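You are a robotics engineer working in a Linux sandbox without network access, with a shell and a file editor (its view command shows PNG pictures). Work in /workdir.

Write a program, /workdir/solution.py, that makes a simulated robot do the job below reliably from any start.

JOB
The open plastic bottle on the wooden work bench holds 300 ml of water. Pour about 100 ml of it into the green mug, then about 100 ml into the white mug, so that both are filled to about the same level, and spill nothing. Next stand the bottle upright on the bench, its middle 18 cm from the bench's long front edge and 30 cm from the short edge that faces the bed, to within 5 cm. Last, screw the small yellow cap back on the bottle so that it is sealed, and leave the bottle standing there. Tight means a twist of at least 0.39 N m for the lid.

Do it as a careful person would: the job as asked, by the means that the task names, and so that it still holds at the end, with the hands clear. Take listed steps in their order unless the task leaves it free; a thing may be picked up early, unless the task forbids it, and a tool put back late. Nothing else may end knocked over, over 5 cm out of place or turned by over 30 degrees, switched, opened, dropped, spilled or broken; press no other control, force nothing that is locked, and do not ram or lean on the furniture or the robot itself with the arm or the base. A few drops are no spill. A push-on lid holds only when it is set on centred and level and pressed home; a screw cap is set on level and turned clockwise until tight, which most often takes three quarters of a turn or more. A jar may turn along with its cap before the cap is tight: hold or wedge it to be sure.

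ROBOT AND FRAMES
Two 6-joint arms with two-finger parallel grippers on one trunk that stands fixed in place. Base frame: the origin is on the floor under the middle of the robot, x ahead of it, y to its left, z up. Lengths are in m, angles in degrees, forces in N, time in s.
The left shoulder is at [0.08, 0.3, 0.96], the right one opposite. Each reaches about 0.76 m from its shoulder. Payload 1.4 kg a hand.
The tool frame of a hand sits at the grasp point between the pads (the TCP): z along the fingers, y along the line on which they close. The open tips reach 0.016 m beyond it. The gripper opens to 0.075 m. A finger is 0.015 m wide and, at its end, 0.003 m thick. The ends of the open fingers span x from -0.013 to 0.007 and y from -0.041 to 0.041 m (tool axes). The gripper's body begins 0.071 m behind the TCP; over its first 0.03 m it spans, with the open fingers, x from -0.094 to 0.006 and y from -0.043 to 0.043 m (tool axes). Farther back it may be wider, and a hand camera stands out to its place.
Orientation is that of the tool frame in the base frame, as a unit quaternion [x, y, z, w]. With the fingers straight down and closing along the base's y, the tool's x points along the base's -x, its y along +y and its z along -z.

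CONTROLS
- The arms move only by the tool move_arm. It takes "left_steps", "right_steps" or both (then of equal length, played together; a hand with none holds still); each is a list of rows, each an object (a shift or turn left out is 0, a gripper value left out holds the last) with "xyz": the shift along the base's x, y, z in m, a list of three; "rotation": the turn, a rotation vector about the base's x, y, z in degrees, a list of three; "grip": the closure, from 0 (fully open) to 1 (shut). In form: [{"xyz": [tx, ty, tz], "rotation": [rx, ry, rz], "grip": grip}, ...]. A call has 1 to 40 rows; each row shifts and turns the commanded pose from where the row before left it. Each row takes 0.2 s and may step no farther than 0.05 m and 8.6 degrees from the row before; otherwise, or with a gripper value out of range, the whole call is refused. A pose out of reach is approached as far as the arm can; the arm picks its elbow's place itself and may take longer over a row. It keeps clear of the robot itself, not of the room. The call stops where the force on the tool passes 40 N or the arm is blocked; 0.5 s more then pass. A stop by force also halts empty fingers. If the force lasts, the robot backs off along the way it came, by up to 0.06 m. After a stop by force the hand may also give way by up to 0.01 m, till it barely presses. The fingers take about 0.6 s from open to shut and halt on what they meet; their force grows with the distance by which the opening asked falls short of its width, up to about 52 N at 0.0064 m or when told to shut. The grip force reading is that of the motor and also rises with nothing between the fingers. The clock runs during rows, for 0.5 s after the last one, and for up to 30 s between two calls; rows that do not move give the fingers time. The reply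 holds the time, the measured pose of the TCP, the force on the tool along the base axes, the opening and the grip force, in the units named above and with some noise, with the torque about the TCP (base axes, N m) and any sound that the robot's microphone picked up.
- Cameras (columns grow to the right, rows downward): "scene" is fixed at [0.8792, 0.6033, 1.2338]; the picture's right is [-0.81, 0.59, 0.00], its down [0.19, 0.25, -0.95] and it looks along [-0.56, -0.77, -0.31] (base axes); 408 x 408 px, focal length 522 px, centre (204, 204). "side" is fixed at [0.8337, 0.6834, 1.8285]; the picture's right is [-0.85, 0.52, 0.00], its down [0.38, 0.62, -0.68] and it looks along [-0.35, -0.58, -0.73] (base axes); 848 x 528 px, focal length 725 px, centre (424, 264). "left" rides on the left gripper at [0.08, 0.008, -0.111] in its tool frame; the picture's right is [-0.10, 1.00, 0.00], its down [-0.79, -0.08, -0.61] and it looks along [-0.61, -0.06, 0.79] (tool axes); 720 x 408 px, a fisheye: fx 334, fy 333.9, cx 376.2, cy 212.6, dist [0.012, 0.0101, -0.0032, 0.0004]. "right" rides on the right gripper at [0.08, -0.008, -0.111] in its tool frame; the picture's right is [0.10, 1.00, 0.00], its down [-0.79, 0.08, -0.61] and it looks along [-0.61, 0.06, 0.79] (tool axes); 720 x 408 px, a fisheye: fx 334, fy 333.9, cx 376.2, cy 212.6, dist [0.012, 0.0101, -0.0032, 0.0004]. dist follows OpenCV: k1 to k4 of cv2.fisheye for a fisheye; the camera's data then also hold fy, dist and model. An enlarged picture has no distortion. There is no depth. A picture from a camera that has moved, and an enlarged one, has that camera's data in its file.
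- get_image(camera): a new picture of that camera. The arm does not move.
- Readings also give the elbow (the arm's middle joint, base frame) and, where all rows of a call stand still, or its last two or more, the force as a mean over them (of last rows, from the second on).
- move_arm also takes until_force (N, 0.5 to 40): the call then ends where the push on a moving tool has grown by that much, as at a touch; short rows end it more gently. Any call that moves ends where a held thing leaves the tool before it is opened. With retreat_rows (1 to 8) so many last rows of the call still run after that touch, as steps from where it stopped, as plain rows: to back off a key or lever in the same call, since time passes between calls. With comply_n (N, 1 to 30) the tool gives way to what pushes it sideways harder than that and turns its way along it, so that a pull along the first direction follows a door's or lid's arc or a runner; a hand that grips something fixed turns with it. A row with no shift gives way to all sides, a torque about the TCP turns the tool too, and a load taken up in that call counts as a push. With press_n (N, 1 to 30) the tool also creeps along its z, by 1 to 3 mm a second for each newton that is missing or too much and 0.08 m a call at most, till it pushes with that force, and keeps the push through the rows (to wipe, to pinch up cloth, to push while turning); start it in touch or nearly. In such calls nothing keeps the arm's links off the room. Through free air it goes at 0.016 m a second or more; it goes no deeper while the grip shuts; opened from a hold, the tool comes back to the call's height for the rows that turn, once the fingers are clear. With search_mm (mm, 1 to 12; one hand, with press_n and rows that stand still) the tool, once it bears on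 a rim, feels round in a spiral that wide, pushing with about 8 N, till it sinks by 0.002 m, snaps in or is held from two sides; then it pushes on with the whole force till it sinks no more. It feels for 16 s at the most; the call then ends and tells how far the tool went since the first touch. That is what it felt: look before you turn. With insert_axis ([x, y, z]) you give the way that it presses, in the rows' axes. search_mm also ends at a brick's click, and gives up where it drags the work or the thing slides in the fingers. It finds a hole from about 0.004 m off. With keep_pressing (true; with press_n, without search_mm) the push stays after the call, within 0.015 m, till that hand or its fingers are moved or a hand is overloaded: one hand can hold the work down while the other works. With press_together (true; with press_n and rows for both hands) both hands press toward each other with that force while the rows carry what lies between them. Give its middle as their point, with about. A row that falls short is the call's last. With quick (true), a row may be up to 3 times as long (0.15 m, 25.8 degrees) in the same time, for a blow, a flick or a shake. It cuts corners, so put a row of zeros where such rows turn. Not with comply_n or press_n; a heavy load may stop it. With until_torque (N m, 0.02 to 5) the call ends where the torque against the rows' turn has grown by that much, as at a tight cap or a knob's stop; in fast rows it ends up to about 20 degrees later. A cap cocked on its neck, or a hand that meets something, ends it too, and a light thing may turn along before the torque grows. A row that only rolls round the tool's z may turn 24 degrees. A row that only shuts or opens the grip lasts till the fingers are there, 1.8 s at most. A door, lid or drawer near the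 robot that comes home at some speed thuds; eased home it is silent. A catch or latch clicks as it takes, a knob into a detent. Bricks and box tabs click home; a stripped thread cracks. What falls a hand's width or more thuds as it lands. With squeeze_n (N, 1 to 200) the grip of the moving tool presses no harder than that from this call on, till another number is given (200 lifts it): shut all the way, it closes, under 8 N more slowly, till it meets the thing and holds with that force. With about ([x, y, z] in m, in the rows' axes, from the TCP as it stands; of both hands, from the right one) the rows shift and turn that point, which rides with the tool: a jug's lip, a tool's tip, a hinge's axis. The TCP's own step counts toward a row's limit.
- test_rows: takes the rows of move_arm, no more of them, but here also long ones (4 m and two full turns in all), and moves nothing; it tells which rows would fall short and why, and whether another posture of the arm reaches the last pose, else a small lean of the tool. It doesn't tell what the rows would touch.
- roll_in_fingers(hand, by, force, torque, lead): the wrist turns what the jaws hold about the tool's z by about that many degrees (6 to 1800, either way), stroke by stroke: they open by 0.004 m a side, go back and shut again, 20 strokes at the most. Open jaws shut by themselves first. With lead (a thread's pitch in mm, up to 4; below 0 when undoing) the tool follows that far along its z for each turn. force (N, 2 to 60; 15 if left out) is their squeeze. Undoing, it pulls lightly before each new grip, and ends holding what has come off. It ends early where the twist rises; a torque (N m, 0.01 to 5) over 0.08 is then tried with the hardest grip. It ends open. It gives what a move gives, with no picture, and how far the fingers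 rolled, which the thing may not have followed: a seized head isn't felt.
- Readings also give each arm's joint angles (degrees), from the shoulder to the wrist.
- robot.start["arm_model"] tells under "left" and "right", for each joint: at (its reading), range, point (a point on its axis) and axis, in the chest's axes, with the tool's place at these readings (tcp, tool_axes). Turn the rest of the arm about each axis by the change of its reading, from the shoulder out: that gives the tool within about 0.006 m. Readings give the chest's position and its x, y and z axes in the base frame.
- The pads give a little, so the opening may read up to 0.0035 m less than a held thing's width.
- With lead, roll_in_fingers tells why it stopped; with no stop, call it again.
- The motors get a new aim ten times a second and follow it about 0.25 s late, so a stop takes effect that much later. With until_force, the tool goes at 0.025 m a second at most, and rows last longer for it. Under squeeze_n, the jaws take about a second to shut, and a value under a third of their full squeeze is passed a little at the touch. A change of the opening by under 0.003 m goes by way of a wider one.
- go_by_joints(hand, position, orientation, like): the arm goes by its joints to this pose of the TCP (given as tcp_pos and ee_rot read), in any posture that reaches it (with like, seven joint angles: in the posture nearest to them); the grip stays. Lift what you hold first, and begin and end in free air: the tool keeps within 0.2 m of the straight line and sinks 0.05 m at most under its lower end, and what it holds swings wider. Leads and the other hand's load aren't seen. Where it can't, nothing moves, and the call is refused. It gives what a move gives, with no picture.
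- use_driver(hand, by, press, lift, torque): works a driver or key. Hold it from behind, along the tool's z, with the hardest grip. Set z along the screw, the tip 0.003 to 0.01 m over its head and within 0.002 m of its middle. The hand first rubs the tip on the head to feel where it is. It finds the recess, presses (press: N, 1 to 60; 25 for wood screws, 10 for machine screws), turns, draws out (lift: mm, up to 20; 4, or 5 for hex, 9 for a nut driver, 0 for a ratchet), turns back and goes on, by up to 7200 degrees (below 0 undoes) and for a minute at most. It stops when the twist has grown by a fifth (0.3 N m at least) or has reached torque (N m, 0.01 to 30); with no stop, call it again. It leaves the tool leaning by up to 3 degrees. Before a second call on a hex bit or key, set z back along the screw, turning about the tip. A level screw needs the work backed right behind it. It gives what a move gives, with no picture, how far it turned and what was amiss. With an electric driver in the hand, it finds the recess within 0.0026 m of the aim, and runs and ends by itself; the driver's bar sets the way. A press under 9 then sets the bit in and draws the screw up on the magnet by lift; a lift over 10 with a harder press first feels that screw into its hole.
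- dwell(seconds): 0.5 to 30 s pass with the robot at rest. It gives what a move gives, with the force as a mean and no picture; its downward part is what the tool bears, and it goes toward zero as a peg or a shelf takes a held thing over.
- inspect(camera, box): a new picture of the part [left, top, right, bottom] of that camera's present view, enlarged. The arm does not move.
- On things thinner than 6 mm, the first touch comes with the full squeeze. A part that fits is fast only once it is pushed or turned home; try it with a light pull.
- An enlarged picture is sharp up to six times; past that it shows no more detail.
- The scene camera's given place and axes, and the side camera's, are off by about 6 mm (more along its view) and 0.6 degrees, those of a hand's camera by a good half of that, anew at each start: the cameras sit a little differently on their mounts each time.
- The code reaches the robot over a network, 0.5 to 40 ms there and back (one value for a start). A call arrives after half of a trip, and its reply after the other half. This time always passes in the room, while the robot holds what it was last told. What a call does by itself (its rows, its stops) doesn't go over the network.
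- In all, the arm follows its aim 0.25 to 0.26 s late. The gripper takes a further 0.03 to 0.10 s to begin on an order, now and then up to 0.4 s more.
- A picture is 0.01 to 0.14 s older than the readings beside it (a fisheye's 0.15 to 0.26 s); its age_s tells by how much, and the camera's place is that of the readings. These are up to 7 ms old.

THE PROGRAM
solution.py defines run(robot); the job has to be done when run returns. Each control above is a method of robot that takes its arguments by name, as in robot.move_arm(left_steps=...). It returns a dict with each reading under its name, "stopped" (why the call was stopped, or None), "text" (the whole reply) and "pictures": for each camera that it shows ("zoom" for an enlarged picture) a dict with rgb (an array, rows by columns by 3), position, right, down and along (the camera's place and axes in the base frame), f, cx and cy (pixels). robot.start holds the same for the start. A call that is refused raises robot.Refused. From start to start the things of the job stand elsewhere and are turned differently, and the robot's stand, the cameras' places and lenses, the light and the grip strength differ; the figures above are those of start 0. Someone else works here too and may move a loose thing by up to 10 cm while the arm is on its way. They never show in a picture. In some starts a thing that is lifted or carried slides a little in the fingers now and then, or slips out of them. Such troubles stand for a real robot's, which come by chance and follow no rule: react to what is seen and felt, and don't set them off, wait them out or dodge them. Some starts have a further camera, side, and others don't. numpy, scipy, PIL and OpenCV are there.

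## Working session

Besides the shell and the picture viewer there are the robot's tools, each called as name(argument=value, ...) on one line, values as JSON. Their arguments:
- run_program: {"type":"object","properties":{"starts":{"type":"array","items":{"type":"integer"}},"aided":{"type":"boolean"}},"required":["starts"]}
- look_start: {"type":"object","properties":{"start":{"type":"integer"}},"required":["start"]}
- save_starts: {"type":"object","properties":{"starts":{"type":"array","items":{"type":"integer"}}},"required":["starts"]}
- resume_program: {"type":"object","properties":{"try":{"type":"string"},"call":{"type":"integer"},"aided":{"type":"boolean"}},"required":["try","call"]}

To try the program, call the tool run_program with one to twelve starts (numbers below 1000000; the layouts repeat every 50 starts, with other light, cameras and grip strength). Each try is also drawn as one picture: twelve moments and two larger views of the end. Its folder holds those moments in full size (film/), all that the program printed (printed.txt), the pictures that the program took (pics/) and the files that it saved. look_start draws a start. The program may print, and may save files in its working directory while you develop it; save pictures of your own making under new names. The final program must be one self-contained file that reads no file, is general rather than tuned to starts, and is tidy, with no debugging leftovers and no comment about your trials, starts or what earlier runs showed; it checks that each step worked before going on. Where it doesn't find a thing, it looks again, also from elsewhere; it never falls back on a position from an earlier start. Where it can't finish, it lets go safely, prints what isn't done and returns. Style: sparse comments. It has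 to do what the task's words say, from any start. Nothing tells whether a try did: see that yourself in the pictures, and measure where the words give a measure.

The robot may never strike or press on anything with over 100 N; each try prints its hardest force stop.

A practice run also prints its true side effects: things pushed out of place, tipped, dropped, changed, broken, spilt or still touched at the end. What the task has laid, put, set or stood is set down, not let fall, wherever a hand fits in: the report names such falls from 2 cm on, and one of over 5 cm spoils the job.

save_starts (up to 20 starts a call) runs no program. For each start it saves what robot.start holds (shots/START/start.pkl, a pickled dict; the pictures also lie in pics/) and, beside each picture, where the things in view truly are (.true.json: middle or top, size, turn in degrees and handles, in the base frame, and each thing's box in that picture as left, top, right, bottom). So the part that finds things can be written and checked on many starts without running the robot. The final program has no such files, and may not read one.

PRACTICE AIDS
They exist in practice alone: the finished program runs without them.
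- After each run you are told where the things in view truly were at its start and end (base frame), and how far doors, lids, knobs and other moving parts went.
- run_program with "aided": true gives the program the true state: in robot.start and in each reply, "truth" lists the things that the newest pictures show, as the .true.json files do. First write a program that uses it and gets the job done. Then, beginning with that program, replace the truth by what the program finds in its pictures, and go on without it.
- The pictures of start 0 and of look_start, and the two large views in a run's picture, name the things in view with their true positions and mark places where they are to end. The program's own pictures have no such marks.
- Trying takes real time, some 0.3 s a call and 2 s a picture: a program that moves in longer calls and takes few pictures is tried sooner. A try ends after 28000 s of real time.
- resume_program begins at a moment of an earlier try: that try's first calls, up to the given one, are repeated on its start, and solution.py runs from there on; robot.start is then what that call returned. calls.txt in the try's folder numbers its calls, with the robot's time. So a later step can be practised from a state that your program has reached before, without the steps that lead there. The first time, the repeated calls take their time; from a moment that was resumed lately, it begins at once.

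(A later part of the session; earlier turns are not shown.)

```bash
cd /workdir && cat src/kin.py src/arm.py src/pic.py
```

```text
import math
import time
from functools import cached_property

import cv2
import numpy as np
from scipy import ndimage
from scipy.linalg import block_diag
from scipy.optimize import least_squares
from scipy.spatial.transform import Rotation

UP = np.array([0.0, 0.0, 1.0])
SIDES = ("left", "right")
SIGN = {"left": 1.0, "right": -1.0}
OTHER = {"left": "right", "right": "left"}

SHOULDER_Z = 0.96
UPPER_ARM = 0.264
FOREARM = (0.245, 0.06)
WRIST_LINK = 0.074
WRIST_TO_TCP = np.array([0.044, 0.0, 0.1663])
TOOL_AT_ZERO = np.array([[0.0, 0.0, 1.0], [0.0, 1.0, 0.0], [-1.0, 0.0, 0.0]])
JOINT_LOW = np.radians([-140.0, -88.0, -72.0, -88.0, -88.0, -118.0])
JOINT_HIGH = np.radians([140.0, 118.0, 85.0, 88.0, 88.0, 118.0])


def unit(v):
    v = np.asarray(v, float)
    return v / np.linalg.norm(v, axis=-1, keepdims=True)


def rot_x(a):
    c, s = math.cos(a), math.sin(a)
    return np.array([[1.0, 0.0, 0.0], [0.0, c, -s], [0.0, s, c]])


def rot_y(a):
    c, s = math.cos(a), math.sin(a)
    return np.array([[c, 0.0, s], [0.0, 1.0, 0.0], [-s, 0.0, c]])


def rot_z(a):
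    c, s = math.cos(a), math.sin(a)
    return np.array([[c, -s, 0.0], [s, c, 0.0], [0.0, 0.0, 1.0]])


def rot_vec(v):
    return cv2.Rodrigues(np.asarray(v, float))[0]


def rot_log(R):
    return Rotation.from_matrix(R).as_rotvec()


def pose(R, p):
    T = np.eye(4)
    T[:3, :3] = R
    T[:3, 3] = p
    return T


def inverse(T):
    return pose(T[:3, :3].T, -T[:3, :3].T @ T[:3, 3])


def apply(T, points):
    return np.asarray(points, float) @ T[:3, :3].T + T[:3, 3]


def heading(yaw, dip):
    """Tool axes with level jaws, the fingers pointing toward yaw and dipping below the horizon."""
    return rot_z(yaw) @ rot_y(dip) @ TOOL_AT_ZERO


def joints_from_reading(side, reading):
    q = np.radians(np.array(reading, float)[[0, 1, 3, 4, 5, 6]] - [0, 0, 90, 0, 90, 0])
    s = -SIGN[side]
    return q * [s, 1, 1, 1, -s, s]


def chain(side, q):
    """Tool pose, and the points and axes of the six joints."""
    base = np.array([0.06, 0.3 * SIGN[side], SHOULDER_Z])
    R1 = rot_z(q[0])
    shoulder = base + 0.02 * R1[:, 0]
    R2 = R1 @ rot_y(q[1])
    elbow = shoulder + UPPER_ARM * R2[:, 2]
    R3 = R2 @ rot_y(q[2])
    knuckle = elbow + FOREARM[0] * R3[:, 0] + FOREARM[1] * R3[:, 2]
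    R4 = R3 @ rot_y(q[3])
    wrist = knuckle + WRIST_LINK * R4[:, 0]
    R = R4 @ rot_z(q[4]) @ rot_x(q[5]) @ TOOL_AT_ZERO
    points = np.array([base, shoulder, elbow, knuckle, wrist, wrist])
    axes = np.array([UP, R1[:, 1], R1[:, 1], R1[:, 1], R4[:, 2], R[:, 2]])
    return pose(R, wrist + R @ WRIST_TO_TCP), points, axes


def forward(side, q):
    return chain(side, q)[0]


def solve_joints(side, T):
    """Joint angles for a tool pose, or None where the arm is too short."""
    R = T[:3, :3]
    w = T[:3, 3] - R @ WRIST_TO_TCP - [0.06, 0.3 * SIGN[side], SHOULDER_Z]
    yaw = math.atan2(w[1], w[0])
    M = rot_z(-yaw) @ R @ TOOL_AT_ZERO.T
    pitch = math.atan2(-M[2, 0], M[0, 0])
    swing = math.asin(max(-1.0, min(1.0, M[1, 0])))
    roll = math.atan2(-M[1, 2], M[1, 1])
    r = math.hypot(w[0], w[1]) - 0.02 - WRIST_LINK * math.cos(pitch)
    h = w[2] + WRIST_LINK * math.sin(pitch)
    fore = math.hypot(*FOREARM)
    c = (r * r + h * h - UPPER_ARM ** 2 - fore ** 2) / (2 * UPPER_ARM * fore)
    if abs(c) >= 1:
        return None
    bend = math.acos(c)
    lift = math.atan2(r, h) - math.atan2(fore * math.sin(bend), UPPER_ARM + fore * c)
    elbow = bend - math.atan2(*FOREARM)
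    return np.array([yaw, lift, elbow, pitch - lift - elbow, swing, roll])


def joint_margin(q):
    if q is None:
        return -math.pi
    return float(min((q - JOINT_LOW).min(), (JOINT_HIGH - q).min()))


def pose_difference(A, B):
    return np.r_[rot_log(A[:3, :3] @ B[:3, :3].T), A[:3, 3] - B[:3, 3]]


def shifted(T, change):
    return pose(rot_vec(change[:3]) @ T[:3, :3], T[:3, 3] + change[3:])


JOINT_PLAY = np.radians([0.14, 0.03, 0.03, 0.03, 0.05, 0.04])
JOINT_SAG = np.radians([0.0, 0.04, 0.055, 0.28, 0.6, 0.4])
# Spread of an arm model's parameters: joint offsets, camera turn, camera shift, base shift.
MODEL_PRIOR = np.r_[np.radians([0.4, 0.4, 0.4, 2.5, 2.5, 2.5, 0.22, 0.22, 0.22]), 0.003, 0.003, 0.006, [0.02] * 3]


class Arm:
    """One arm: what its motors read, and a fitted model of where its hand truly is."""

    def __init__(self, side, start):
        self.side = side
        self.model = np.zeros(len(MODEL_PRIOR))
        self.load = (0.0, np.zeros(3))
        self.held = np.zeros((0, 4))
        self.wood = None
        self.play = np.zeros(6)
        self.q = joints_from_reading(side, start[side + "_joint angles"])
        self.read(start)
        self.aim = self.q.copy()
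        self.start_torque = self.gravity_torque(self.q, self.load)
        tool, points, axes = chain(side, self.q)
        self.given_mount = inverse(tool) @ camera_pose(start["pictures"][side])
        fingertip_error = np.c_[np.cross(axes, tool[:3, 3] - points).T, np.zeros((3, 6)), np.eye(3)]
        self.prior = np.r_[np.diag(1 / MODEL_PRIOR), fingertip_error / 0.003]

    def read(self, reply, passed=()):
        side = self.side
        q = joints_from_reading(side, reply[side + "_joint angles"])
        T, points, axes = chain(side, q)
        J = np.cross(axes, T[:3, 3] - points).T
        q = q + J.T @ np.linalg.solve(J @ J.T + 0.05 * np.eye(3), reply[side + "_tcp_pos"] - T[:3, 3])
        for step in [np.where(np.abs(p - q) > 0.02, p, np.nan) for p in passed] + [q]:
            step = np.where(np.isnan(step), self.q, step)
            self.play = np.clip(self.play - (step - self.q), -JOINT_PLAY, JOINT_PLAY)
            self.q = step
        self.opening = reply[side + "_grip_width"]
        self.squeeze = reply[side + "_grasp_force"]
        self.force = np.array(reply[side + "_ft_force"], float)
        self.torque = np.array(reply[side + "_wrist_torque"], float)

    def gravity_torque(self, q, load):
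        T, P, axes = chain(self.side, q)
        masses = np.array([1.2, 1.0, 0.45, 0.4, 0.7, load[0]])
        centres = np.array([(P[1] + P[2]) / 2, (P[2] + P[3]) / 2, (P[3] + P[4]) / 2, P[4],
                            P[4] + 0.07 * axes[5], apply(T, load[1])])
        levers = np.array([masses[max(j - 1, 0):] @ (centres[max(j - 1, 0):] - P[j]) for j in range(6)])
        return 9.81 * (levers[:, 0] * axes[:, 1] - levers[:, 1] * axes[:, 0])

    def joint_error(self, q, load):
        return self.model[:6] + JOINT_SAG * (self.gravity_torque(q, load) - self.start_torque)

    def motor_angles(self, joints):
        return joints - self.joint_error(joints - self.model[:6], self.load)

    def tool_at(self, joints):
        return pose(np.eye(3), self.model[12:]) @ forward(self.side, joints)

    def joints_for(self, tool):
        return solve_joints(self.side, pose(np.eye(3), -self.model[12:]) @ tool)

    @property
    def joints(self):
        return self.q + self.joint_error(self.q, self.load) + self.play

    @property
    def aimed_joints(self):
        return self.aim + self.joint_error(self.aim, self.load)

    @property
    def tool(self):
        return self.tool_at(self.joints)

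    @property
    def mount_error(self):
        return pose(rot_vec(self.model[6:9]), self.model[9:12])

    @property
    def mount(self):
        return self.given_mount @ self.mount_error

    def bearing(self, point):
        return math.atan2(point[1] - 0.3 * SIGN[self.side], point[0] - 0.06)

    def camera(self, picture):
        """True pose of the camera for a picture, and its derivative by the model's parameters."""
        joints = picture.q + self.joint_error(picture.q, picture.load) + picture.play
        tool, points, axes = chain(self.side, joints)
        T = tool @ inverse(forward(self.side, picture.q)) @ picture.given @ self.mount_error
        J = np.zeros((6, len(MODEL_PRIOR)))
        J[:, :6] = np.c_[axes, np.cross(axes, T[:3, 3] - points)].T
        J[:3, 6:9] = J[3:, 9:12] = T[:3, :3]
        J[3:, 12:] = np.eye(3)
        T[:3, 3] += self.model[12:]
        return T, J


def camera_pose(data):
    R = Rotation.from_matrix(np.c_[data["right"], data["down"], data["along"]]).as_matrix()
    return pose(R, data["position"])


def box_corners(xs, ys, zs):
    return np.array([[x, y, z] for x in xs for y in ys for z in zs], float)


def hand_solids(opening):
    """Convex pieces of a gripper, as corner points in its tool frame."""
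    half = opening / 2
    fingers = [np.r_[box_corners((-0.011, 0.006), (s * half, s * (half + 0.003)), (0.016,)),
                     box_corners((-0.08, 0.003), (s * half, s * (half + 0.027)), (-0.052, -0.064))] for s in (1, -1)]
    return fingers + [box_corners((-0.094, 0.003), (-0.052, 0.052), (-0.064, -0.1))]


def sample(image, uv):
    shape = uv.shape[:-1]
    flat = np.ascontiguousarray(uv, np.float32).reshape(-1, 2)
    count = len(flat)
    flat = np.pad(flat, ((0, 1024 - count % 1024), (0, 0))).reshape(-1, 1024, 2)
    out = cv2.remap(image, flat, None, cv2.INTER_LINEAR, borderMode=cv2.BORDER_CONSTANT)
    return out.reshape((-1,) + image.shape[2:])[:count].reshape(shape + image.shape[2:])


class Picture:
    def __init__(self, data, arm, other):
        self.rgb = np.asarray(data["rgb"], np.uint8)
        self.focal = np.array([data["f"], data.get("fy", data["f"])], float)
        self.centre = np.array([data["cx"], data["cy"]], float) - 0.5
        self.dist = data.get("dist")
        self.given = camera_pose(data)
        self.arm, self.other = arm, other
        self.q, self.play, self.load, self.opening = arm.q.copy(), arm.play.copy(), arm.load, arm.opening
        self.other_q, self.other_opening = other.q.copy(), other.opening
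        self.T = arm.camera(self)[0]

    @property
    def eye(self):
        return self.T[:3, 3]

    @property
    def tool(self):
        return self.T @ inverse(self.arm.mount)

    def stretch(self, angle):
        return 1 + np.polyval(list(self.dist[::-1]) + [0], angle * angle)

    def project(self, points):
        d = (np.asarray(points) - self.eye) @ self.T[:3, :3]
        if self.dist is None:
            return d[..., :2] / np.maximum(d[..., 2:], 1e-4) * self.focal + self.centre
        r = np.hypot(d[..., 0], d[..., 1]) + 1e-12
        angle = np.minimum(np.arctan2(r, d[..., 2]), 2.0)
        return d[..., :2] * (angle * self.stretch(angle) / r)[..., None] * self.focal + self.centre

    def bearings(self, uv):
        xy = (np.asarray(uv, float) - self.centre) / self.focal
        r = np.linalg.norm(xy, axis=-1, keepdims=True) + 1e-12
        angle = np.arctan(r)
        if self.dist is not None:
            for _ in range(8):
                angle = r / self.stretch(angle)
        return np.concatenate([xy / r * np.sin(angle), np.cos(angle)], -1)

    def rays(self, uv):
        return self.bearings(uv) @ self.T[:3, :3].T

    def on_level(self, uv, z):
        d = self.rays(uv)
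        return self.eye + d * (z - self.eye[2]) / d[..., 2:]

    def paint(self, mask, corners, value=0):
        """Fill the outline of a convex solid."""
        t = np.linspace(0, 1, 5)[:, None, None, None]
        points = (corners[:, None] * t + corners[None] * (1 - t)).reshape(-1, 3)
        points = points[unit(points - self.eye) @ self.T[:3, 2] > 0.05]
        if len(points) > 2:
            uv = np.clip(self.project(points), -3000, 3000).round().astype(np.int32)
            cv2.fillConvexPoly(mask, cv2.convexHull(uv), value)

    def clear_view(self, margin=0.012):
        """1 where the picture shows the room rather than the robot."""
        rows, cols = self.rgb.shape[:2]
        mask = np.ones((rows, cols), np.uint8)
        if self.dist is not None:
            v, u = np.ogrid[:rows, :cols]
            mask[np.hypot(u - self.centre[0], v - self.centre[1]) > 1.1 * self.focal[0]] = 0
        for solid in hand_solids(self.opening):
            self.paint(mask, apply(self.tool, solid))
        joints = self.other_q + self.other.model[:6]
        tool, points = self.other.tool_at(joints), chain(self.other.side, joints)[1]
        solids = hand_solids(self.other_opening) + [box_corners((-0.115, -0.012), (-0.035, 0.035), (-0.1, -0.21)),
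                                                    box_corners((-0.02, 0.104), (-0.02, 0.02), (-0.103, -0.137))]
        for solid in solids:
            self.paint(mask, apply(tool, solid))
        ball = box_corners(*[(-0.033, 0.033)] * 3)
        for a, b in zip(points[1:4], points[2:5]):
            self.paint(mask, np.r_[a + ball, b + ball])
        size = 2 * int(margin * self.focal[0]) + 1
        mask = cv2.erode(mask, cv2.getStructuringElement(cv2.MORPH_ELLIPSE, (size, size)))
        mask[:2] = mask[-2:] = mask[:, :2] = mask[:, -2:] = 0
        return mask

    @cached_property
    def clear(self):
        return self.clear_view(0.03).astype(np.float32)

    @cached_property
    def smooth(self):
        return cv2.GaussianBlur(self.rgb.astype(np.float32), (0, 0), 0.8)

    @cached_property
    def tint(self):
        """Log colour relative to the bench top: redness, blueness and brightness."""
        d = np.log(self.smooth / self.arm.wood + 0.12 * self.arm.wood[1] / self.arm.wood)
        d -= np.log(1 + 0.12 * self.arm.wood[1] / self.arm.wood)
        return np.dstack([d[..., 0] - d[..., 1], d[..., 2] - d[..., 1], d[..., 1]]).astype(np.float32)

    @cached_property
    def classes(self):
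        red, blue, light = np.moveaxis(self.tint, 2, 0)
        green = ramp(-red - 0.45 * blue, 0.15, 0.3) * ramp(-red, 0.17, 0.3)
        pale = ramp(blue, 0.25, 0.45) * ramp(-red, -0.02, 0.08) * (1 - green)
        yellow = ramp(-blue, 0.2, 0.45) * ramp(red, -0.3, -0.2) * ramp(light, -0.8, -0.5)
        wood = ramp(-blue, -0.5, -0.3) * ramp(-np.abs(red), -0.25, -0.15) * ramp(light, -0.9, -0.6)
        return np.dstack([wood, green, pale, yellow])

    def colours_at(self, points):
        """Colour classes at points in space, and whether the picture shows them."""
        uv = self.project(points)
        return sample(self.classes, uv), sample(self.clear, uv) > 0.99

    @cached_property
    def lines(self):
        """Straight edges: the normal of each one's plane of sight, its direction and its length."""
        grey = self.smooth @ np.float32([0.5, 0.4, 0.1])
        grey = (255 * np.clip(grey / np.percentile(grey, 99), 0, 1) ** 0.7).astype(np.uint8)
        ends = cv2.createLineSegmentDetector(cv2.LSD_REFINE_STD, 0.8, 0.6, 1.2).detect(grey)[0]
        ends = np.zeros((0, 2, 2)) if ends is None else ends.reshape(-1, 2, 2)
        length = np.linalg.norm(ends[:, 0] - ends[:, 1], axis=1)
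        keep = (length > 16) & (sample(self.clear, ends.mean(1)) > 0.99)
        a, b = self.bearings(ends[keep, 0]), self.bearings(ends[keep, 1])
        return unit(np.cross(a, b)), unit(b - a), length[keep]

    def edge_offsets(self, points, normals, inside, reach):
        """How far along its normal each outline point lies from the picture's edge, in pixels."""
        pixel = np.linalg.norm(points - self.eye, axis=1) / self.focal[0]
        steps = np.arange(-reach - 3, reach + 3.1, 0.5)
        uv = self.project(points[:, None] + normals[:, None] * (pixel[:, None] * steps)[..., None])
        member = np.minimum(sample(self.classes, uv) @ np.float32(inside), 1)
        drop = (member[:, :-12] + member[:, 3:-9] - member[:, 9:-3] - member[:, 12:]) / 2
        rough = (drop * (1 - 0.3 * (steps[6:-6] / reach) ** 2)).argmax(1)
        slope = (np.gradient(sample(self.smooth, uv), axis=1) ** 2).sum(2)
        offset = steps[rough + 6]
        for _ in range(3):
            weight = slope * np.exp(-((steps - offset[:, None]) / 2.0) ** 2) + 1e-9
            offset = weight @ steps / weight.sum(1)
        seen = sample(self.clear, uv).min(1) > 0.99
        return offset, pixel, seen, seen & (drop.max(1) > 0.45) & (np.abs(offset) < reach)


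def ramp(x, low, high):
    return np.clip((x - low) / (high - low), 0, 1)
```

```bash
cd /workdir && cat src/find.py src/plan.py
```

```text
BENCH_Z = 0.76
WOOD, GREEN, PALE, YELLOW = np.eye(4)
MUG_RADIUS, MUG_HEIGHT = 0.039, 0.095
BOTTLE_RADIUS, BOTTLE_HEIGHT = 0.032, 0.213
CAP_RADIUS, CAP_HEIGHT = 0.016, 0.013

# Outlines as (radius, height) corners, with the colour classes found inside them.
MUG_SHAPE = [(0.034, 0.0), (0.0375, 0.002), (0.039, 0.007), (0.039, 0.0935), (0.0375, 0.095)]
LABEL_SHAPE = [(0.0315, 0.06), (0.0315, 0.11)]
CAP_SHAPE = [(0.0158, 0.0), (0.0156, 0.011), (0.014, 0.013)]
LOOKS = {"green mug": (MUG_SHAPE, GREEN + PALE), "white mug": (MUG_SHAPE, PALE),
         "bottle": (LABEL_SHAPE, PALE + GREEN), "cap": (CAP_SHAPE, YELLOW)}


def outline(shape, T, eye, count=48):
    """Silhouette of a convex solid of revolution: points and outward normals."""
    turn = np.linspace(0, 2 * math.pi, 72, endpoint=False)
    points = apply(T, np.concatenate([np.c_[r * np.cos(turn), r * np.sin(turn), z + 0 * turn] for r, z in shape]))
    ahead = unit(points.mean(0) - eye)
    across = unit(np.cross(ahead, T[:3, 2] + 1e-3))
    flat = (points - eye) @ np.c_[across, np.cross(ahead, across)] / ((points - eye) @ ahead)[:, None]
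    hull = cv2.convexHull(flat.astype(np.float32), returnPoints=False).ravel()
    hull = np.r_[hull, hull[0]]
    run = np.r_[0, np.cumsum(np.linalg.norm(np.diff(flat[hull], axis=0), axis=1))]
    at = np.interp((np.arange(count) + 0.5) / count * run[-1], run, np.arange(len(run)))
    a, b = points[hull[at.astype(int)]], points[hull[at.astype(int) + 1]]
    edge = a + (b - a) * (at % 1)[:, None]
    return edge, unit(np.cross(b - a, edge - eye))


def standing(xy):
    return pose(np.eye(3), [xy[0], xy[1], BENCH_Z])


def probes(name):
    """Colour tests round a standing thing: toward the camera, sideways, height, class weights."""
    if name == "cap":
        return [(0, 0, 0.011, 4 * YELLOW)] + [(a, b, 0.007, -YELLOW) for a, b in
                                              ((0.04, 0), (-0.04, 0), (0, 0.028), (0, -0.028))]
    if name == "bottle":
        tests = [(0.026, s * 0.018, z, PALE + GREEN) for s in (-1, 1) for z in (0.07, 0.1)]
        tests += [(0, s * 0.044, z, -PALE - GREEN) for s in (-1, 1) for z in (0.07, 0.1)]
        return tests + [(-0.015, 0, 0.11, 3 * PALE), (0, 0, 0.205, -PALE), (0.032, 0, 0.035, -2 * PALE - 4 * GREEN)]
    wall = GREEN if name == "green mug" else PALE
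    tests = [(0.03, s * 0.025, z, wall) for s in (-1, 1) for z in (0.02, 0.045, 0.075)]
    tests += [(0, s * 0.052, z, -wall) for s in (-1, 1) for z in (0.03, 0.07)]
    return tests + [(-0.015, 0, 0.095, 2 * PALE), (-0.045, 0, 0.108, -2 * PALE), (0.055, 0, 0, -2 * wall)]


def likeness(name, pictures, places):
    tests = probes(name)
    near, side, height = np.array([t[:3] for t in tests]).T
    weights = np.array([t[3] for t in tests])
    total, count = 0.0, 0.0
    for picture in pictures:
        toward = unit(picture.eye[:2] - places)[:, None]
        xy = places[:, None] + near[:, None] * toward + side[:, None] * (toward[..., ::-1] * [-1, 1])
        colours, seen = picture.colours_at(np.dstack([xy, BENCH_Z + height + 0 * xy[..., 0]]))
        usable = seen.all(1)
        total = total + usable * (colours * weights).sum((1, 2)) / weights.max(1).clip(0).sum()
        count = count + usable
    return total / (count + 0.1 * len(pictures))


def grid(xs, ys, step):
    return np.stack(np.meshgrid(np.arange(*xs, step), np.arange(*ys, step)), -1).reshape(-1, 2)


class Scene:
    """The bench and the things on it, fitted to the hand cameras' pictures."""

    def __init__(self, arms):
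        self.arms = arms
        self.yaw = 0.0
        self.edges = None
        self.place = {}
        self.handle = {}

    def on_bench(self, front, end):
        """Point of the bench top at these distances from the front edge and from the end by the bed."""
        local = np.stack(np.broadcast_arrays(self.edges[0] + front, self.edges[1] + end, BENCH_Z), -1)
        return local @ rot_z(self.yaw).T

    def learn_wood(self, pictures):
        spots = box_corners(np.arange(0.4, 0.7, 0.02), np.arange(-0.2, 0.4, 0.02), [BENCH_Z])
        for arm in self.arms.values():
            colours = [sample(p.smooth, p.project(spots))[sample(p.clear, p.project(spots)) > 0.99]
                       for p in pictures if p.arm is arm]
            arm.wood = np.median(np.concatenate(colours), axis=0)

    def find_yaw(self, pictures):
        normals = np.concatenate([p.lines[0] @ p.T[:3, :3].T for p in pictures])
        lengths = np.concatenate([p.lines[2] for p in pictures]) * (np.abs(normals[:, 2]) > 0.15)
        self.yaw = np.angle(lengths ** 2 @ np.exp(4j * np.arctan2(normals[:, 1], normals[:, 0]))) / 4

    def find_edges(self, pictures):
        axes = rot_z(self.yaw)
        edges, scores = [], []
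        for k, across in enumerate((np.arange(0.12, 0.5, 0.004), np.arange(-0.6, -0.1, 0.004))):
            along = (edges[0] + 0.02, edges[0] + 0.3) if k else (-0.2, 0.5)
            points = (across[:, None, None] * axes[:, k] + np.arange(*along, 0.01)[:, None] * axes[:, 1 - k]
                      + BENCH_Z * UP)
            total, count = 0.0, 0.0
            for picture in pictures:
                colours, seen = picture.colours_at(points)
                seen = seen[4:] & seen[:-4] & (across[2:-2, None] < picture.eye @ axes[:, k])
                total = total + ((colours[4:] - colours[:-4]) @ WOOD * seen).sum(1)
                count = count + seen.sum(1)
            score = ndimage.uniform_filter1d(total / (count + 15), 3)
            edges.append(across[2 + score.argmax()])
            scores.append(score.max())
        self.edges = np.array(edges) if min(scores) > 0.2 else None
        return scores

    def agreement(self, name, xy, pictures, slack):
        """Share of a thing's outline that lies on matching edges if it stands at xy, give or take slack."""
        shape, inside = LOOKS[name]
        hits, shown = 0.0, 0.0
        for picture in pictures:
            points, normals = outline(shape, standing(xy), picture.eye)
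            pixels = slack * picture.focal[0] / np.linalg.norm(points[0] - picture.eye)
            for reach in (math.ceil(pixels), math.ceil(pixels / 2) + 1):
                offset, pixel, seen, found = picture.edge_offsets(points, normals, inside, reach)
                J = normals * (found / (1 + (2 * offset / reach) ** 2))[:, None]
                points = points + np.linalg.solve(J.T @ normals + np.eye(3), J.T @ (offset * pixel))
            offset, _, seen, found = picture.edge_offsets(points, normals, inside, 3)
            hits += (found & (np.abs(offset) < 1.5)).mean()
            shown += seen.mean()
        return hits / (shown + 0.3)

    def search(self, name, pictures):
        """Put a standing thing where colours and outline fit best; return how well the outline fits."""
        places = self.on_bench(*grid((0.01, 0.56), (0.01, 0.9), 0.008).T)[:, :2]
        for other, xy in self.place.items():
            if other != name and "cap" not in (name, other):
                places = places[np.linalg.norm(places - xy, axis=1) > 0.05]
        scores = likeness(name, pictures, places)
        best = 0.0
        for _ in range(4):
            peak = places[scores.argmax()]
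            scores[np.linalg.norm(places - peak, axis=1) < 0.04] = -1
            near = peak + grid((-0.012, 0.013), (-0.012, 0.013), 0.002)
            fine = likeness(name, pictures, near)
            xy = near[fine >= fine.max() - 0.03].mean(0)
            share = self.agreement(name, xy, pictures, 0.012)
            if share > best:
                best, self.place[name] = share, xy
        return best

    def find_handle(self, name, pictures):
        turn = np.radians(np.arange(0, 360, 5))
        out = np.c_[np.cos(turn), np.sin(turn), 0 * turn]
        points = np.stack([r * out + z * UP for r, z in ((0.06, 0.079), (0.07, 0.066), (0.071, 0.05), (0.06, 0.03))], 1)
        total, count = 0.0, 2.0
        for picture in pictures:
            colours, seen = picture.colours_at(apply(standing(self.place[name]), points))
            total = total + (colours @ (GREEN if name == "green mug" else PALE) * seen).sum(1)
            count = count + seen.sum(1)
        self.handle[name] = turn[ndimage.uniform_filter1d(total / count, 3, mode="wrap").argmax()]

    def line_terms(self, picture, slack):
        """Furniture edges run along the bench's sides or upright: misfits and their derivatives."""
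        normal, along, length = picture.lines
        normal, along = normal @ picture.T[:3, :3].T, along @ picture.T[:3, :3].T
        axes = rot_z(self.yaw)
        lever = np.maximum(np.abs(along @ axes), 0.2)
        best = (np.abs(normal @ axes) / lever).argmin(1)
        lever, axes = lever[np.arange(len(best)), best], axes.T[best]
        misfit = (normal * axes).sum(1) / lever
        noise = np.hypot(0.002, 0.35 / length)
        weight = 1 / noise / (1 + (misfit / np.maximum(2 * noise, slack)) ** 2)
        return misfit * weight, np.cross(normal, axes) * (weight / lever)[:, None]

    def contours(self, picture, names):
        for name in names:
            shape, inside = LOOKS[name]
            yield (name, inside, *outline(shape, standing(self.place[name]), picture.eye, 16 if name == "cap" else 48))
        for k in range(2 * (self.edges is not None)):
            inward, along = rot_z(self.yaw).T[[k, 1 - k]]
            run = np.arange(0.02, (0.9, 0.42)[k], 0.015)
            points = self.on_bench(run * k, run * (1 - k))
            if picture.eye @ inward > self.edges[k] + 0.01:
                yield k, WOOD, points, unit(np.cross(points - picture.eye, along)) * (2 * k - 1)

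    def fit(self, pictures, names, schedule, calibrate=False):
        """Adjust the pictures' poses, the places of the named things and, if asked, the arms' models."""
        sizes = {**{k: 6 for k in pictures}, **{name: 2 for name in names}}
        if calibrate:
            sizes.update({"yaw": 1, 0: 1, 1: 1, **{side: len(MODEL_PRIOR) for side in SIDES}})
        ends = np.cumsum(list(sizes.values()))
        slots = {key: np.arange(end - size, end) for (key, size), end in zip(sizes.items(), ends)}
        tie = 1 / np.repeat([math.radians(0.05), 0.0004] if calibrate else [math.radians(0.15), 0.001], 3)

        def add(misfit, slopes):
            index = np.concatenate([slots[key] for key in slopes if key in slots])
            J = np.column_stack([slope for key, slope in slopes.items() if key in slots])
            H[np.ix_(index, index)] += J.T @ J
            g[index] += J.T @ misfit

        for reach in schedule:
            H, g = 100.0 * np.eye(ends[-1]), np.zeros(ends[-1])
            tally = {name: np.zeros(2) for name in names}
            for picture in pictures:
                expected, slope = picture.arm.camera(picture)
                add(tie * pose_difference(picture.T, expected), {picture: np.diag(tie), picture.arm.side: -slope * tie[:, None]})
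                misfit, slope = self.line_terms(picture, 0.002 * reach)
                add(misfit, {picture: np.c_[slope, 0 * slope], "yaw": -slope[:, 2]})
                for key, inside, points, normals in self.contours(picture, names):
                    offset, pixel, seen, found = picture.edge_offsets(points, normals, inside, reach)
                    weight = found / (1 + (offset / max(0.9, 0.3 * reach)) ** 2) / 0.8
                    push = normals * (weight / pixel)[:, None]
                    slopes = {picture: np.c_[np.cross(points - picture.eye, push), push]}
                    if key in names:
                        slopes[key] = -push[:, :2]
                        tally[key] += (found & (np.abs(offset) < 1.5)).mean(), seen.mean()
                    else:
                        slopes.update({key: -push @ rot_z(self.yaw)[:, key], "yaw": np.cross(push, points)[:, 2]})
                    add(offset * weight, slopes)
            for side in SIDES * calibrate:
                add(self.arms[side].prior @ self.arms[side].model, {side: self.arms[side].prior})
            for key in getattr(self, "frozen", ()):  #DEV
                H[slots[key], slots[key]] += 1e12  #DEV
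            step = -np.linalg.solve(H, g)
            self.H, self.slots = H, slots  #DEV
            for picture in pictures:
                picture.T = shifted(picture.T, step[slots[picture]])
            for name in names:
                self.place[name] = self.place[name] + step[slots[name]]
            if calibrate:
                self.yaw += step[slots["yaw"]][0]
                if self.edges is not None:
                    self.edges += step[np.r_[slots[0], slots[1]]]
                for side in SIDES:
                    self.arms[side].model += step[slots[side]]
        return tally


HOME = np.radians([0, 16, -17, 82, 0, 0])
JOINT_RESERVE = math.radians(2.5)


class Trouble(Exception):
    pass


def hand_balls(opening):
    """Balls (x, y, z, radius) in the tool frame that cover a gripper and its camera."""
    half = opening / 2
    finger = [(-0.002, 0.002, 0.009, 0.009), (-0.008, 0.006, -0.008, 0.012), (-0.01, 0.012, -0.028, 0.015),
              (-0.01, 0.016, -0.05, 0.018), (-0.04, 0.016, -0.05, 0.018), (-0.075, 0.016, -0.064, 0.016)]
    return np.array([(x, s * (half + y), z, r) for x, y, z, r in finger for s in (-1, 1)]
                    + [(x, y, -0.088, 0.025) for x in (-0.016, -0.072) for y in (-0.028, 0.028)]
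                    + [(-0.044, 0, z, 0.035) for z in (-0.12, -0.16, -0.2)]
                    + [(x, 0, -0.12, 0.013) for x in (0.0, 0.02, 0.04, 0.06)] + [(0.087, 0, -0.12, 0.024)])


FINGER_BALLS = 12


def arm_balls(arm, joints, opening=None):
    tool, points, axes = chain(arm.side, joints)
    local = np.r_[hand_balls(arm.opening if opening is None else opening), arm.held]
    links = np.r_[np.linspace(points[2], points[3], 5), [points[4] + 0.06 * axes[4], points[3] + 0.04 * axes[4]]]
    centres = np.r_[apply(tool, local[:, :3]), links] + arm.model[12:]
    return centres, np.r_[local[:, 3], [0.044] * len(links)]


def gap_to_box(points, low, high):
    out = np.maximum(np.array(low) - points, points - np.array(high))
    return np.linalg.norm(out.clip(0), axis=1) + out.max(1).clip(None, 0)


def gap_to_post(points, xy, radius, height):
    flat = np.c_[np.linalg.norm(points[:, :2] - xy, axis=1), points[:, 2]]
    return gap_to_box(flat, (-1, 0), (radius, BENCH_Z + height))


def blend(A, B, count):
    change = pose_difference(B, A)
    return [shifted(A, change * t) for t in np.linspace(0, 1, count + 1)[1:]]


def straight(*poses):
    """Poses about 1.5 cm or 5 degrees apart along straight lines through the given ones."""
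    out = [poses[0]]
    for A, B in zip(poses, poses[1:]):
        change = pose_difference(B, A)
        out += blend(A, B, 1 + int(max(np.linalg.norm(change[:3]) / 0.09, np.linalg.norm(change[3:]) / 0.015)))
    return out


def raised(T, height):
    return pose(T[:3, :3], T[:3, 3] + height * UP)


class Body:
    """Moves the arms along paths of true joint angles and takes the hand cameras' pictures."""

    def __init__(self, robot):
        self.robot = robot
        self.arms = {side: Arm(side, robot.start) for side in SIDES}
        self.scene = Scene(self.arms)
        self.reply = robot.start

    def other(self, arm):
        return self.arms[OTHER[arm.side]]

    def send(self, aims, grip=None, **options):
        """Play motor angles, one row each; return why the move was stopped, or None."""
        count = len(next(iter(aims.values())))
        for first in range(0, count, 40):
            rows = {}
            for arm, angles in aims.items():
                poses = [forward(arm.side, q) for q in [arm.aim, *angles[first:first + 40]]]
                steps = [pose_difference(B, A) for A, B in zip(poses, poses[1:])]
                rows[arm.side + "_steps"] = [{"xyz": s[3:].tolist(), "rotation": np.degrees(s[:3]).tolist(),
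                                              **({} if grip is None else {"grip": float(grip)})} for s in steps]
            self.reply = self.robot.move_arm(**rows, **options)
            stopped = self.reply["stopped"]
            for arm in self.arms.values():
                played = aims[arm][first:first + 40] if arm in aims and not stopped else []
                arm.read(self.reply, played)
                if arm in aims:
                    arm.aim = arm.q.copy() if stopped else np.array(played[-1])
            self.robot.note(aim={a: self.arms[a].aim for a in SIDES}, tool={a: self.arms[a].tool for a in SIDES})  #DEV
            if stopped:
                return stopped
        return None

    def follow(self, paths, speed=1.0, grip=None, **options):
        """Ease along paths of true joint angles, both arms together if both have one."""
        tracks = {}
        for arm, path in paths.items():
            angles = np.array([arm.aim] + [arm.motor_angles(q) for q in path])
            effort = (np.abs(np.diff(angles, axis=0)) @ [1.5, 1.2, 1.0, 0.8, 0.8, 0.8]) / (0.1 * speed)
            tracks[arm] = angles, np.r_[0, np.cumsum(effort + 1e-9)]
        count = max(1, int(0.6 * max(effort[-1] for _, effort in tracks.values())))
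        while True:
            pace = np.minimum(np.minimum(np.arange(count), np.arange(count)[::-1]) + 1, 3)
            share = np.cumsum(pace) / pace.sum()
            aims = {arm: np.array([np.interp(share * effort[-1], effort, column) for column in angles.T]).T
                    for arm, (angles, effort) in tracks.items()}
            poses = [[forward(arm.side, q) for q in [arm.aim, *angles]] for arm, angles in aims.items()]
            steps = np.array([pose_difference(B, A) for line in poses for A, B in zip(line, line[1:])])
            excess = (np.linalg.norm(steps.reshape(-1, 2, 3), axis=2) / [0.145, 0.045]).max() / speed
            if excess <= 1:
                return self.send(aims, grip, **options)
            count = math.ceil(count * excess)

    def move(self, arm, path, speed=1.0, grip=None):
        stopped = self.follow({arm: path}, speed, grip)
        if stopped:
            raise Trouble(f"the {arm.side} arm was stopped: {stopped}")

    def settle(self, arm, tool, within=0.001, tries=5):
        """Correct the command until the soft joints have truly brought the tool to its pose."""
        wanted = arm.joints_for(tool)
        for _ in range(tries):
            miss = pose_difference(tool, arm.tool)
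            if wanted is None or max(np.linalg.norm(miss[3:]), 0.2 * np.linalg.norm(miss[:3])) < within:
                return
            nominal = arm.motor_angles(wanted)
            self.send({arm: [np.clip(arm.aim + 0.9 * (wanted - arm.joints), nominal - 0.09, nominal + 0.09)]})

    def set_grip(self, arm, opening, **options):
        self.send({arm: [arm.aim] * 2}, float(np.clip(1 - opening / 0.075, 0, 1)), **options)

    def wait(self, seconds):
        self.reply = self.robot.dwell(seconds=seconds)
        for arm in self.arms.values():
            arm.read(self.reply)

    def picture(self, arm):
        return Picture(self.robot.get_image(camera=arm.side)["pictures"][arm.side], arm, self.other(arm))

    def close_up(self, arm, point, radius):
        data = self.robot.start["pictures"][arm.side]
        lens = Picture(data, arm, self.other(arm))
        lens.T = arm.tool @ arm.mount
        rows, cols = lens.rgb.shape[:2]
        half = min(radius * lens.focal[0] / np.linalg.norm(point - lens.eye), rows / 2 - 1)
        centre = np.clip(lens.project(point), half, [cols - half, rows - half])
        reply = self.robot.inspect(camera=arm.side, box=np.r_[centre - half, centre + half].round().tolist())
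        return Picture(reply["pictures"]["zoom"], arm, self.other(arm))

    def clearance(self, arm, joints, ignore=(), opening=None, other_joints=None):
        """Smallest gap between an arm, with what it holds, and everything else."""
        scene, other = self.scene, self.other(arm)
        centres, radii = arm_balls(arm, joints, opening)
        local = (centres - scene.on_bench(0, 0)) @ rot_z(scene.yaw)
        gaps = {"bench": local[:, 2] + 0.01,
                "drawers": gap_to_box(local, (0.45, 0.0, 0.0), (1.0, 0.34, 0.21)),
                "back of the bench": gap_to_box(local, (0.56, -1.0, 0.0), (1.0, 2.0, 2.0)),
                "stand": gap_to_box(centres, (-1.0, -0.45, 0.0), (0.16, 0.45, 0.92)),
                "mast": gap_to_post(centres, (0.0, 0.0), 0.05, 2.0)}
        for name, xy in scene.place.items():
            if name == "bottle":
                gaps[name] = np.minimum(gap_to_post(centres, xy, BOTTLE_RADIUS, 0.16),
                                        gap_to_post(centres, xy, 0.019, BOTTLE_HEIGHT + 0.004))
            elif name == "cap":
                gaps[name] = gap_to_post(centres, xy, CAP_RADIUS, CAP_HEIGHT)
            elif name in scene.handle:
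                handle = xy + 0.058 * rot_z(scene.handle[name])[:2, 0]
                gaps[name] = np.minimum(gap_to_post(centres, xy, MUG_RADIUS, MUG_HEIGHT),
                                        gap_to_post(centres, handle, 0.02, 0.085))
            else:
                gaps[name] = gap_to_post(centres, xy, 0.078, MUG_HEIGHT)
        if "other arm" not in ignore:
            theirs, sizes = arm_balls(other, other.q + other.model[:6] if other_joints is None else other_joints)
            gaps["other arm"] = (np.linalg.norm(centres[:, None] - theirs, axis=2) - sizes).min(1) - 0.01
        return min(float((gap - radii).min()) for name, gap in gaps.items() if name not in ignore)

    def reserve(self, arm, joints):
        return -math.pi if joints is None else joint_margin(joints - arm.model[:6])

    def trace(self, arm, poses):
        """Joint angles for a list of tool poses, or None if one of them is out of reach."""
        path = []
        for T in poses:
            path.append(arm.joints_for(T))
            if self.reserve(arm, path[-1]) < (JOINT_RESERVE if len(path) > 3 else 0):
                return None
        return path

    def is_clear(self, arm, path, gap=0.02, ignore=()):
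        """Whether a path keeps the gap, or near its ends at least the gap that they have."""
        ends = [self.clearance(arm, q, ignore) - 0.004 for q in (path[0], path[-1])]
        for k, q in enumerate(path):
            needed = min(gap, ends[0] + 0.002 * k, ends[1] + 0.002 * (len(path) - 1 - k))
            if self.clearance(arm, q, ignore) < needed:
                return False
        return True

    def route(self, arm, goal):
        """A clear way by the joints, straight or over one or two other postures."""
        start = arm.joints
        lifts = [[q] + [j for j in (arm.joints_for(raised(arm.tool_at(q), h)) for h in (0.06, 0.12, 0.2))
                        if self.reserve(arm, j) > JOINT_RESERVE] for q in (start, goal)]
        options = [[a, b] for a in lifts[0] for b in lifts[1]]
        options += [[a, HOME, b] for a, b in options]
        chance = np.random.default_rng(0)
        for k in range(300):
            via = (start + goal) / 2 + chance.normal(0, 0.15 + k / 500, 6)
            if self.reserve(arm, via) > JOINT_RESERVE:
                options.append([lifts[0][k % len(lifts[0])], via, lifts[1][k // 4 % len(lifts[1])]])
        options = [np.array([start, *vias, goal]) for vias in options]
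        for corners in sorted(options, key=lambda c: np.linalg.norm(np.diff(c, axis=0), axis=1).sum()):
            path = [start] + [q for a, b in zip(corners, corners[1:])
                              for q in np.linspace(a, b, 1 + math.ceil(np.abs(b - a).max() / 0.05))[1:]]
            if self.is_clear(arm, path):
                return path
        raise Trouble(f"the {arm.side} arm has no clear way")

    def go(self, arm, goal, grip=None):
        self.move(arm, self.route(arm, goal)[1:] or [goal], grip=grip)

    def view_posture(self, arm, eye, target, roll=0.0, high=0.2):
        """Joint angles that put the hand camera at eye, with the target clear of the fingers."""
        d = np.asarray(target) - eye
        look = rot_z(math.atan2(d[1], d[0])) @ rot_y(math.atan2(-d[2], math.hypot(d[0], d[1])))
        camera = look @ rot_x(roll) @ rot_y(-high) @ np.array([[0.0, 0, 1], [1, 0, 0], [0, 1, 0]])
        return arm.joints_for(pose(camera, eye) @ inverse(arm.mount))
```

```bash
cd /workdir && cat src/devlog.py tmp/base.py tmp/exp3.py dev.py mont.py tmp/t3.py; ls runs runs/007_start10 runs/007_start10/pics
```

```text
import pickle
class Logged:
    def __init__(self, robot):
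        self._r = robot; self.log = []; self.start = robot.start; self.Refused = robot.Refused
        self.log.append(('start', {}, self._strip(robot.start)))
    def _strip(self, o):
        d = {k: v for k, v in o.items() if k != 'pictures'}
        d['pictures'] = {c: {a: b for a, b in p.items() if a != 'rgb'} for c, p in o.get('pictures', {}).items()}
        return d
    def __getattr__(self, name):
        f = getattr(self._r, name)
        def g(**kw):
            try:
                o = f(**kw)
            except self._r.Refused as e:
                self.log.append((name, kw, {'refused': str(e)})); raise
            self.log.append((name, kw, self._strip(o)))
            return o
        return g
    def note(self, **kw):
        self.log[-1][2].setdefault('notes', {}).update(kw)
    def save(self):
        pickle.dump(self.log, open('log.pkl', 'wb'))

SURVEY = {
    "left": [[-12, -26, 7, 82, 24, 24], [-75, -30, 6, 77, 48, 73], [-63, -72, 55, 38, 44, 110], [-24, -3, 17, 36, 36, 111], [29, 25, -42, 79, -31, 111], [40, -32, 21, 64, -21, 82], [40, -57, 48, 49, -59, -103], [-19, -10, 8, 69, -35, -18]],
    "right": [[59, -17, 9, 79, -34, 5], [51, -18, 22, 43, -57, -97], [97, -51, 30, 80, -71, -73], [-5, -57, 35, 60, -4, -75], [-16, 29, -42, 74, 18, -98], [-40, -1, 3, 63, 33, -102], [-12, -31, 21, 80, 41, -33], [-6, 4, 2, 81, 48, 37]]}
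def run(robot):
    np.set_printoptions(precision=4,suppress=True,linewidth=170)
    robot=Logged(robot)
    try: main(robot)
    finally: robot.save()
def survey(B):
    arms=B.arms;S=B.scene;P=[]
    B.follow({a:B.trace(a,straight(a.tool,raised(a.tool,0.09)))+[HOME] for a in arms.values()})
    P+=[B.picture(a) for a in arms.values()]
    for k in range(8):
        B.follow({a:[np.radians(SURVEY[s][k])] for s,a in arms.items()})
        P+=[B.picture(a) for a in arms.values()]
    S.learn_wood(P);S.find_yaw(P);S.fit(P,[],[60,60,40,40,30,20,20,10,10,5,5,3],True);S.find_edges(P)
    print([round(S.search(n,P),2) for n in LOOKS])
    S.fit(P,list(LOOKS),[12,12,8,8,5,5,3,3,3],True)
    for n in list(LOOKS)[:2]: S.find_handle(n,P)
    print(*S.place.values())
    return P
def main(robot):
    B=Body(robot);arms=B.arms;S=B.scene
    survey(B)
    for side,name,z,dist,elev,r in [('right','bottle',0.11,0.25,5,0.125),('right','bottle',0.2,0.19,0,0.035),('right','bottle',0.04,0.25,12,0.06),('right','white mug',0.05,0.25,35,0.08),('right','white mug',0.05,0.22,68,0.06),('left','cap',0.006,0.19,25,0.035),('left','green mug',0.05,0.22,10,0.08)]:
        a=arms[side];X=np.r_[S.place[name],BENCH_Z+z];best=(-1,None)
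        for dy in np.radians(np.arange(-90,91,10)):
          for roll in (0,-1.6,1.6):
            eye=X-dist*(rot_z(a.bearing(X)+dy)@rot_y(math.radians(elev)))[:,0]
            q=B.view_posture(a,eye,X,roll,0.15)
            if B.reserve(a,q)>0.06:
                c=min(B.clearance(a,q),0.03)-0.002*abs(dy)-0.002*abs(roll)
                if c>best[0]: best=(c,q)
        if best[0]<0.01: print('no view',name,z);continue
        B.go(a,best[1]);B.settle(a,a.tool_at(best[1]),0.0004,7)
        B.picture(a);B.close_up(a,X,r)
        robot.note(want=a.tool_at(best[1]))
import sys,glob,pickle,os
os.environ.setdefault('OPENBLAS_NUM_THREADS','1')
for f in ['kin','arm','pic','find','plan','task']:
    if os.path.exists(f'/workdir/src/{f}.py'): exec(compile(open(f'/workdir/src/{f}.py').read(),f'/workdir/src/{f}.py','exec'))
from mont import mont
np.set_printoptions(precision=3,suppress=True,linewidth=170)
rad=np.radians;deg=np.degrees
def rgb(f): return cv2.cvtColor(cv2.imread(f),cv2.COLOR_BGR2RGB)
def bgr(p): return cv2.cvtColor(p.rgb,cv2.COLOR_RGB2BGR)
def load(run,upto=None):
    L=pickle.load(open(run+'/log.pkl','rb'));s=L[0][2]
    files=sorted((f for f in glob.glob(run+'/pics/*.png') if '/000_' not in f),key=lambda f:int(os.path.basename(f).split('_')[0]))
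    arms={a:Arm(a,s) for a in SIDES};P=[];n=0;truth={}
    for k,(name,kw,o) in enumerate(L):
        if 'left_tcp_pos' in o:
            for a in SIDES: arms[a].read(o)
        if len(P)<2:
          for x in o.get('truth',[]):
            key={'water bottle':'bottle','lid':'cap','front of the bench':'bench'}.get(x['name'])
            if x['name']=='mug': key='green' if x['centre'][1]>0 else 'white'
            if key:
                x=dict(x)
                if x['name']=='mug': x['xy']=np.array(x['centre'][:2])-0.019*np.array([math.cos(rad(x['yaw'])),math.sin(rad(x['yaw']))])
                elif key!='bench': x['xy']=np.array(x['centre'][:2])
                truth.setdefault(key,x)
        if name in('get_image','inspect') and 'refused' not in o:
            a=kw['camera'];d=dict(list(o['pictures'].values())[0]);d['rgb']=rgb(files[n]);n+=1
            if a in SIDES:
                p=Picture(d,arms[a],arms[OTHER[a]]);p.call=k;p.truth=o.get('truth');p.file=files[n-1];p.notes=o.get('notes',{});P.append(p)
                if len(P)==upto: break
    return arms,P,truth,L
def circle(c,r,n=60):
    t=np.linspace(0,2*np.pi,n);return np.array(c)+r*np.c_[np.cos(t),np.sin(t),0*t]
def draw(im,p,X,col=(0,0,255),k=1):
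    cv2.polylines(im,[np.clip(((p.project(X)+.5)*k-.5)*16,-1e5,1e5).round().astype(np.int32)],False,col,1,cv2.LINE_AA,4)
def capres(P,truth):
    E=[]
    for p in P:
        for x in p.truth or []:
            if x['name']=='lid' and 'box' in x:
                uv=p.project(np.r_[circle([*x['centre'][:2],0.76],0.0158),circle([*x['centre'][:2],0.772],0.0155)])+.5
                E.append((uv.min(0)+uv.max(0)-x['box'][:2]-x['box'][2:])/2)
    return np.array(E)
import cv2,numpy as np,sys
def mont(ims,cols,out,w=None,labels=None):
    L=[]
    for k,im in enumerate(ims):
        if isinstance(im,str): im=cv2.imread(im)
        if w: im=cv2.resize(im,(w,int(im.shape[0]*w/im.shape[1])),interpolation=cv2.INTER_AREA if w<im.shape[1] else cv2.INTER_CUBIC)
        im=im.copy()
        if labels is not None: cv2.putText(im,str(labels[k]),(4,16),0,0.5,(0,255,255),1)
        L.append(im)
    H=max(i.shape[0] for i in L);W=max(i.shape[1] for i in L)
    rows=(len(L)+cols-1)//cols
    M=np.zeros((rows*H,cols*W,3),np.uint8)
    for k,i in enumerate(L): M[k//cols*H:k//cols*H+i.shape[0],k%cols*W:k%cols*W+i.shape[1]]=i
    cv2.imwrite(out,M)
if __name__=='__main__':
    out,cols,w=sys.argv[1],int(sys.argv[2]),int(sys.argv[3])
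    fs=sys.argv[4:]
    mont(fs,cols,out,w or None,[f.split('/')[-1][:-4] for f in fs])
exec(open('dev.py').read())
KEY={'green mug':'green','white mug':'white','bottle':'bottle','cap':'cap'}
for run in sys.argv[1:]:
    arms,P,truth,L=load(run,52 if '005_' in run else 18);t=time.time()
    S=Scene(arms);S.learn_wood(P);S.find_yaw(P);y0=S.yaw
    S.fit(P,[],[60,60,40,40,30,20,20,10,10,5,5,3],True)
    def show():
        for a in SIDES: m=arms[a].model;print('     ',deg(m[:9]).round(2),(m[9:12]*1000).round(1),(m[12:]*1000).round(1),deg(m[1:4].sum()).round(2))
    print(run,'yaw',deg(y0).round(1),deg(S.yaw).round(2),np.round(S.find_edges(P),2),S.edges,end=' ')
    for n in LOOKS:
        S.place[n],sc=S.search(n,P);print(n[0],(1000*(S.place[n]-truth[KEY[n]]['xy'])).round(),round(sc,2),end=' ')
    print()
    if S.edges is None: S.edges=np.array(truth['bench']['top'][:2])-[.13,.75]
    ta=S.fit(P,list(LOOKS),[12,12,8,8,5,5,3,3,3],True)
    D=np.array([pose_difference(p.T,p.arm.camera(p)[0]) for p in P])
    print('   ',round(time.time()-t,1),deg(S.yaw).round(2),S.edges-truth['bench']['top'][:2],*[f"{n[0]}{(1000*(S.place[n]-truth[KEY[n]]['xy'])).round(1)}{ta[n][0]/ta[n][1]:.2f}" for n in LOOKS],'res',deg(D[:,:3].std()).round(3),(D[:,3:].std()*1000).round(2))
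    for n in list(LOOKS)[:2]: S.find_handle(n,P)
    for n in LOOKS: S.place[n]=truth[KEY[n]]['xy']
    S.yaw=0;S.frozen=[*LOOKS,'yaw'];S.fit(P,list(LOOKS),[12,12,8,8,5,5,3,3,3],True);show()
    print('    handle',[round((deg(S.handle[n])-truth[KEY[n]]['yaw']+180)%360-180) for n in S.handle],S.edges-truth['bench']['top'][:2])
    pickle.dump((arms,P,truth,S),open('/tmp/'+run[5:]+'.pkl','wb'))
runs:
004_start4
004_start5
005_start0
005_start7
005_start9
006_start2
006_start21
006_start23
006_start30
006_start37
006_start48
007_start10

runs/007_start10:
calls.txt
film
film.png
log.pkl
pics
printed.txt
solution.py

runs/007_start10/pics:
000_left.json
000_left.png
000_right.json
000_right.png
000_scene.json
000_scene.png
000_side.json
000_side.png
002_left.json
002_left.png
003_right.json
003_right.png
006_left.json
006_left.png
007_right.json
007_right.png
009_left.json
009_left.png
010_right.json
010_right.png
013_left.json
013_left.png
014_right.json
014_right.png
017_left.json
017_left.png
018_right.json
018_right.png
021_left.json
021_left.png
022_right.json
022_right.png
024_left.json
024_left.png
025_right.json
025_right.png
028_left.json
028_left.png
029_right.json
029_right.png
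032_left.json
032_left.png
033_right.json
033_right.png
044_right.json
044_right.png
045_zoom.json
045_zoom.png
055_right.json
055_right.png
056_zoom.json
056_zoom.png
066_right.json
066_right.png
067_zoom.json
067_zoom.png
072_right.json
072_right.png
073_zoom.json
073_zoom.png
083_right.json
083_right.png
084_zoom.json
084_zoom.png
094_left.json
094_left.png
095_zoom.json
095_zoom.png
```

```bash
cd /workdir && python3 mont.py tmp/m.png 3 560 runs/007_start10/pics/*zoom.png; cat runs/007_start10/pics/045_zoom.json; cat runs/007_start10/pics/044_right.json
```

```text
{"position": [0.3641, -0.0809, 0.8884], "right": [-0.628, 0.7782, 0.0032], "down": [-0.0495, -0.0441, 0.9978], "along": [0.7767, 0.6265, 0.0662], "f": 567.5, "cx": 361.7, "cy": 473.2, "age_s": 0.258}{"position": [0.3641, -0.0809, 0.8884], "right": [-0.628, 0.7782, 0.0032], "down": [-0.0495, -0.0441, 0.9978], "along": [0.7767, 0.6265, 0.0662], "f": 334.0, "cx": 376.2, "cy": 212.6, "fy": 333.9, "dist": [0.012, 0.0101, -0.0032, 0.0004], "model": "fisheye", "age_s": 0.248}
```

View /workdir/tmp/m.png

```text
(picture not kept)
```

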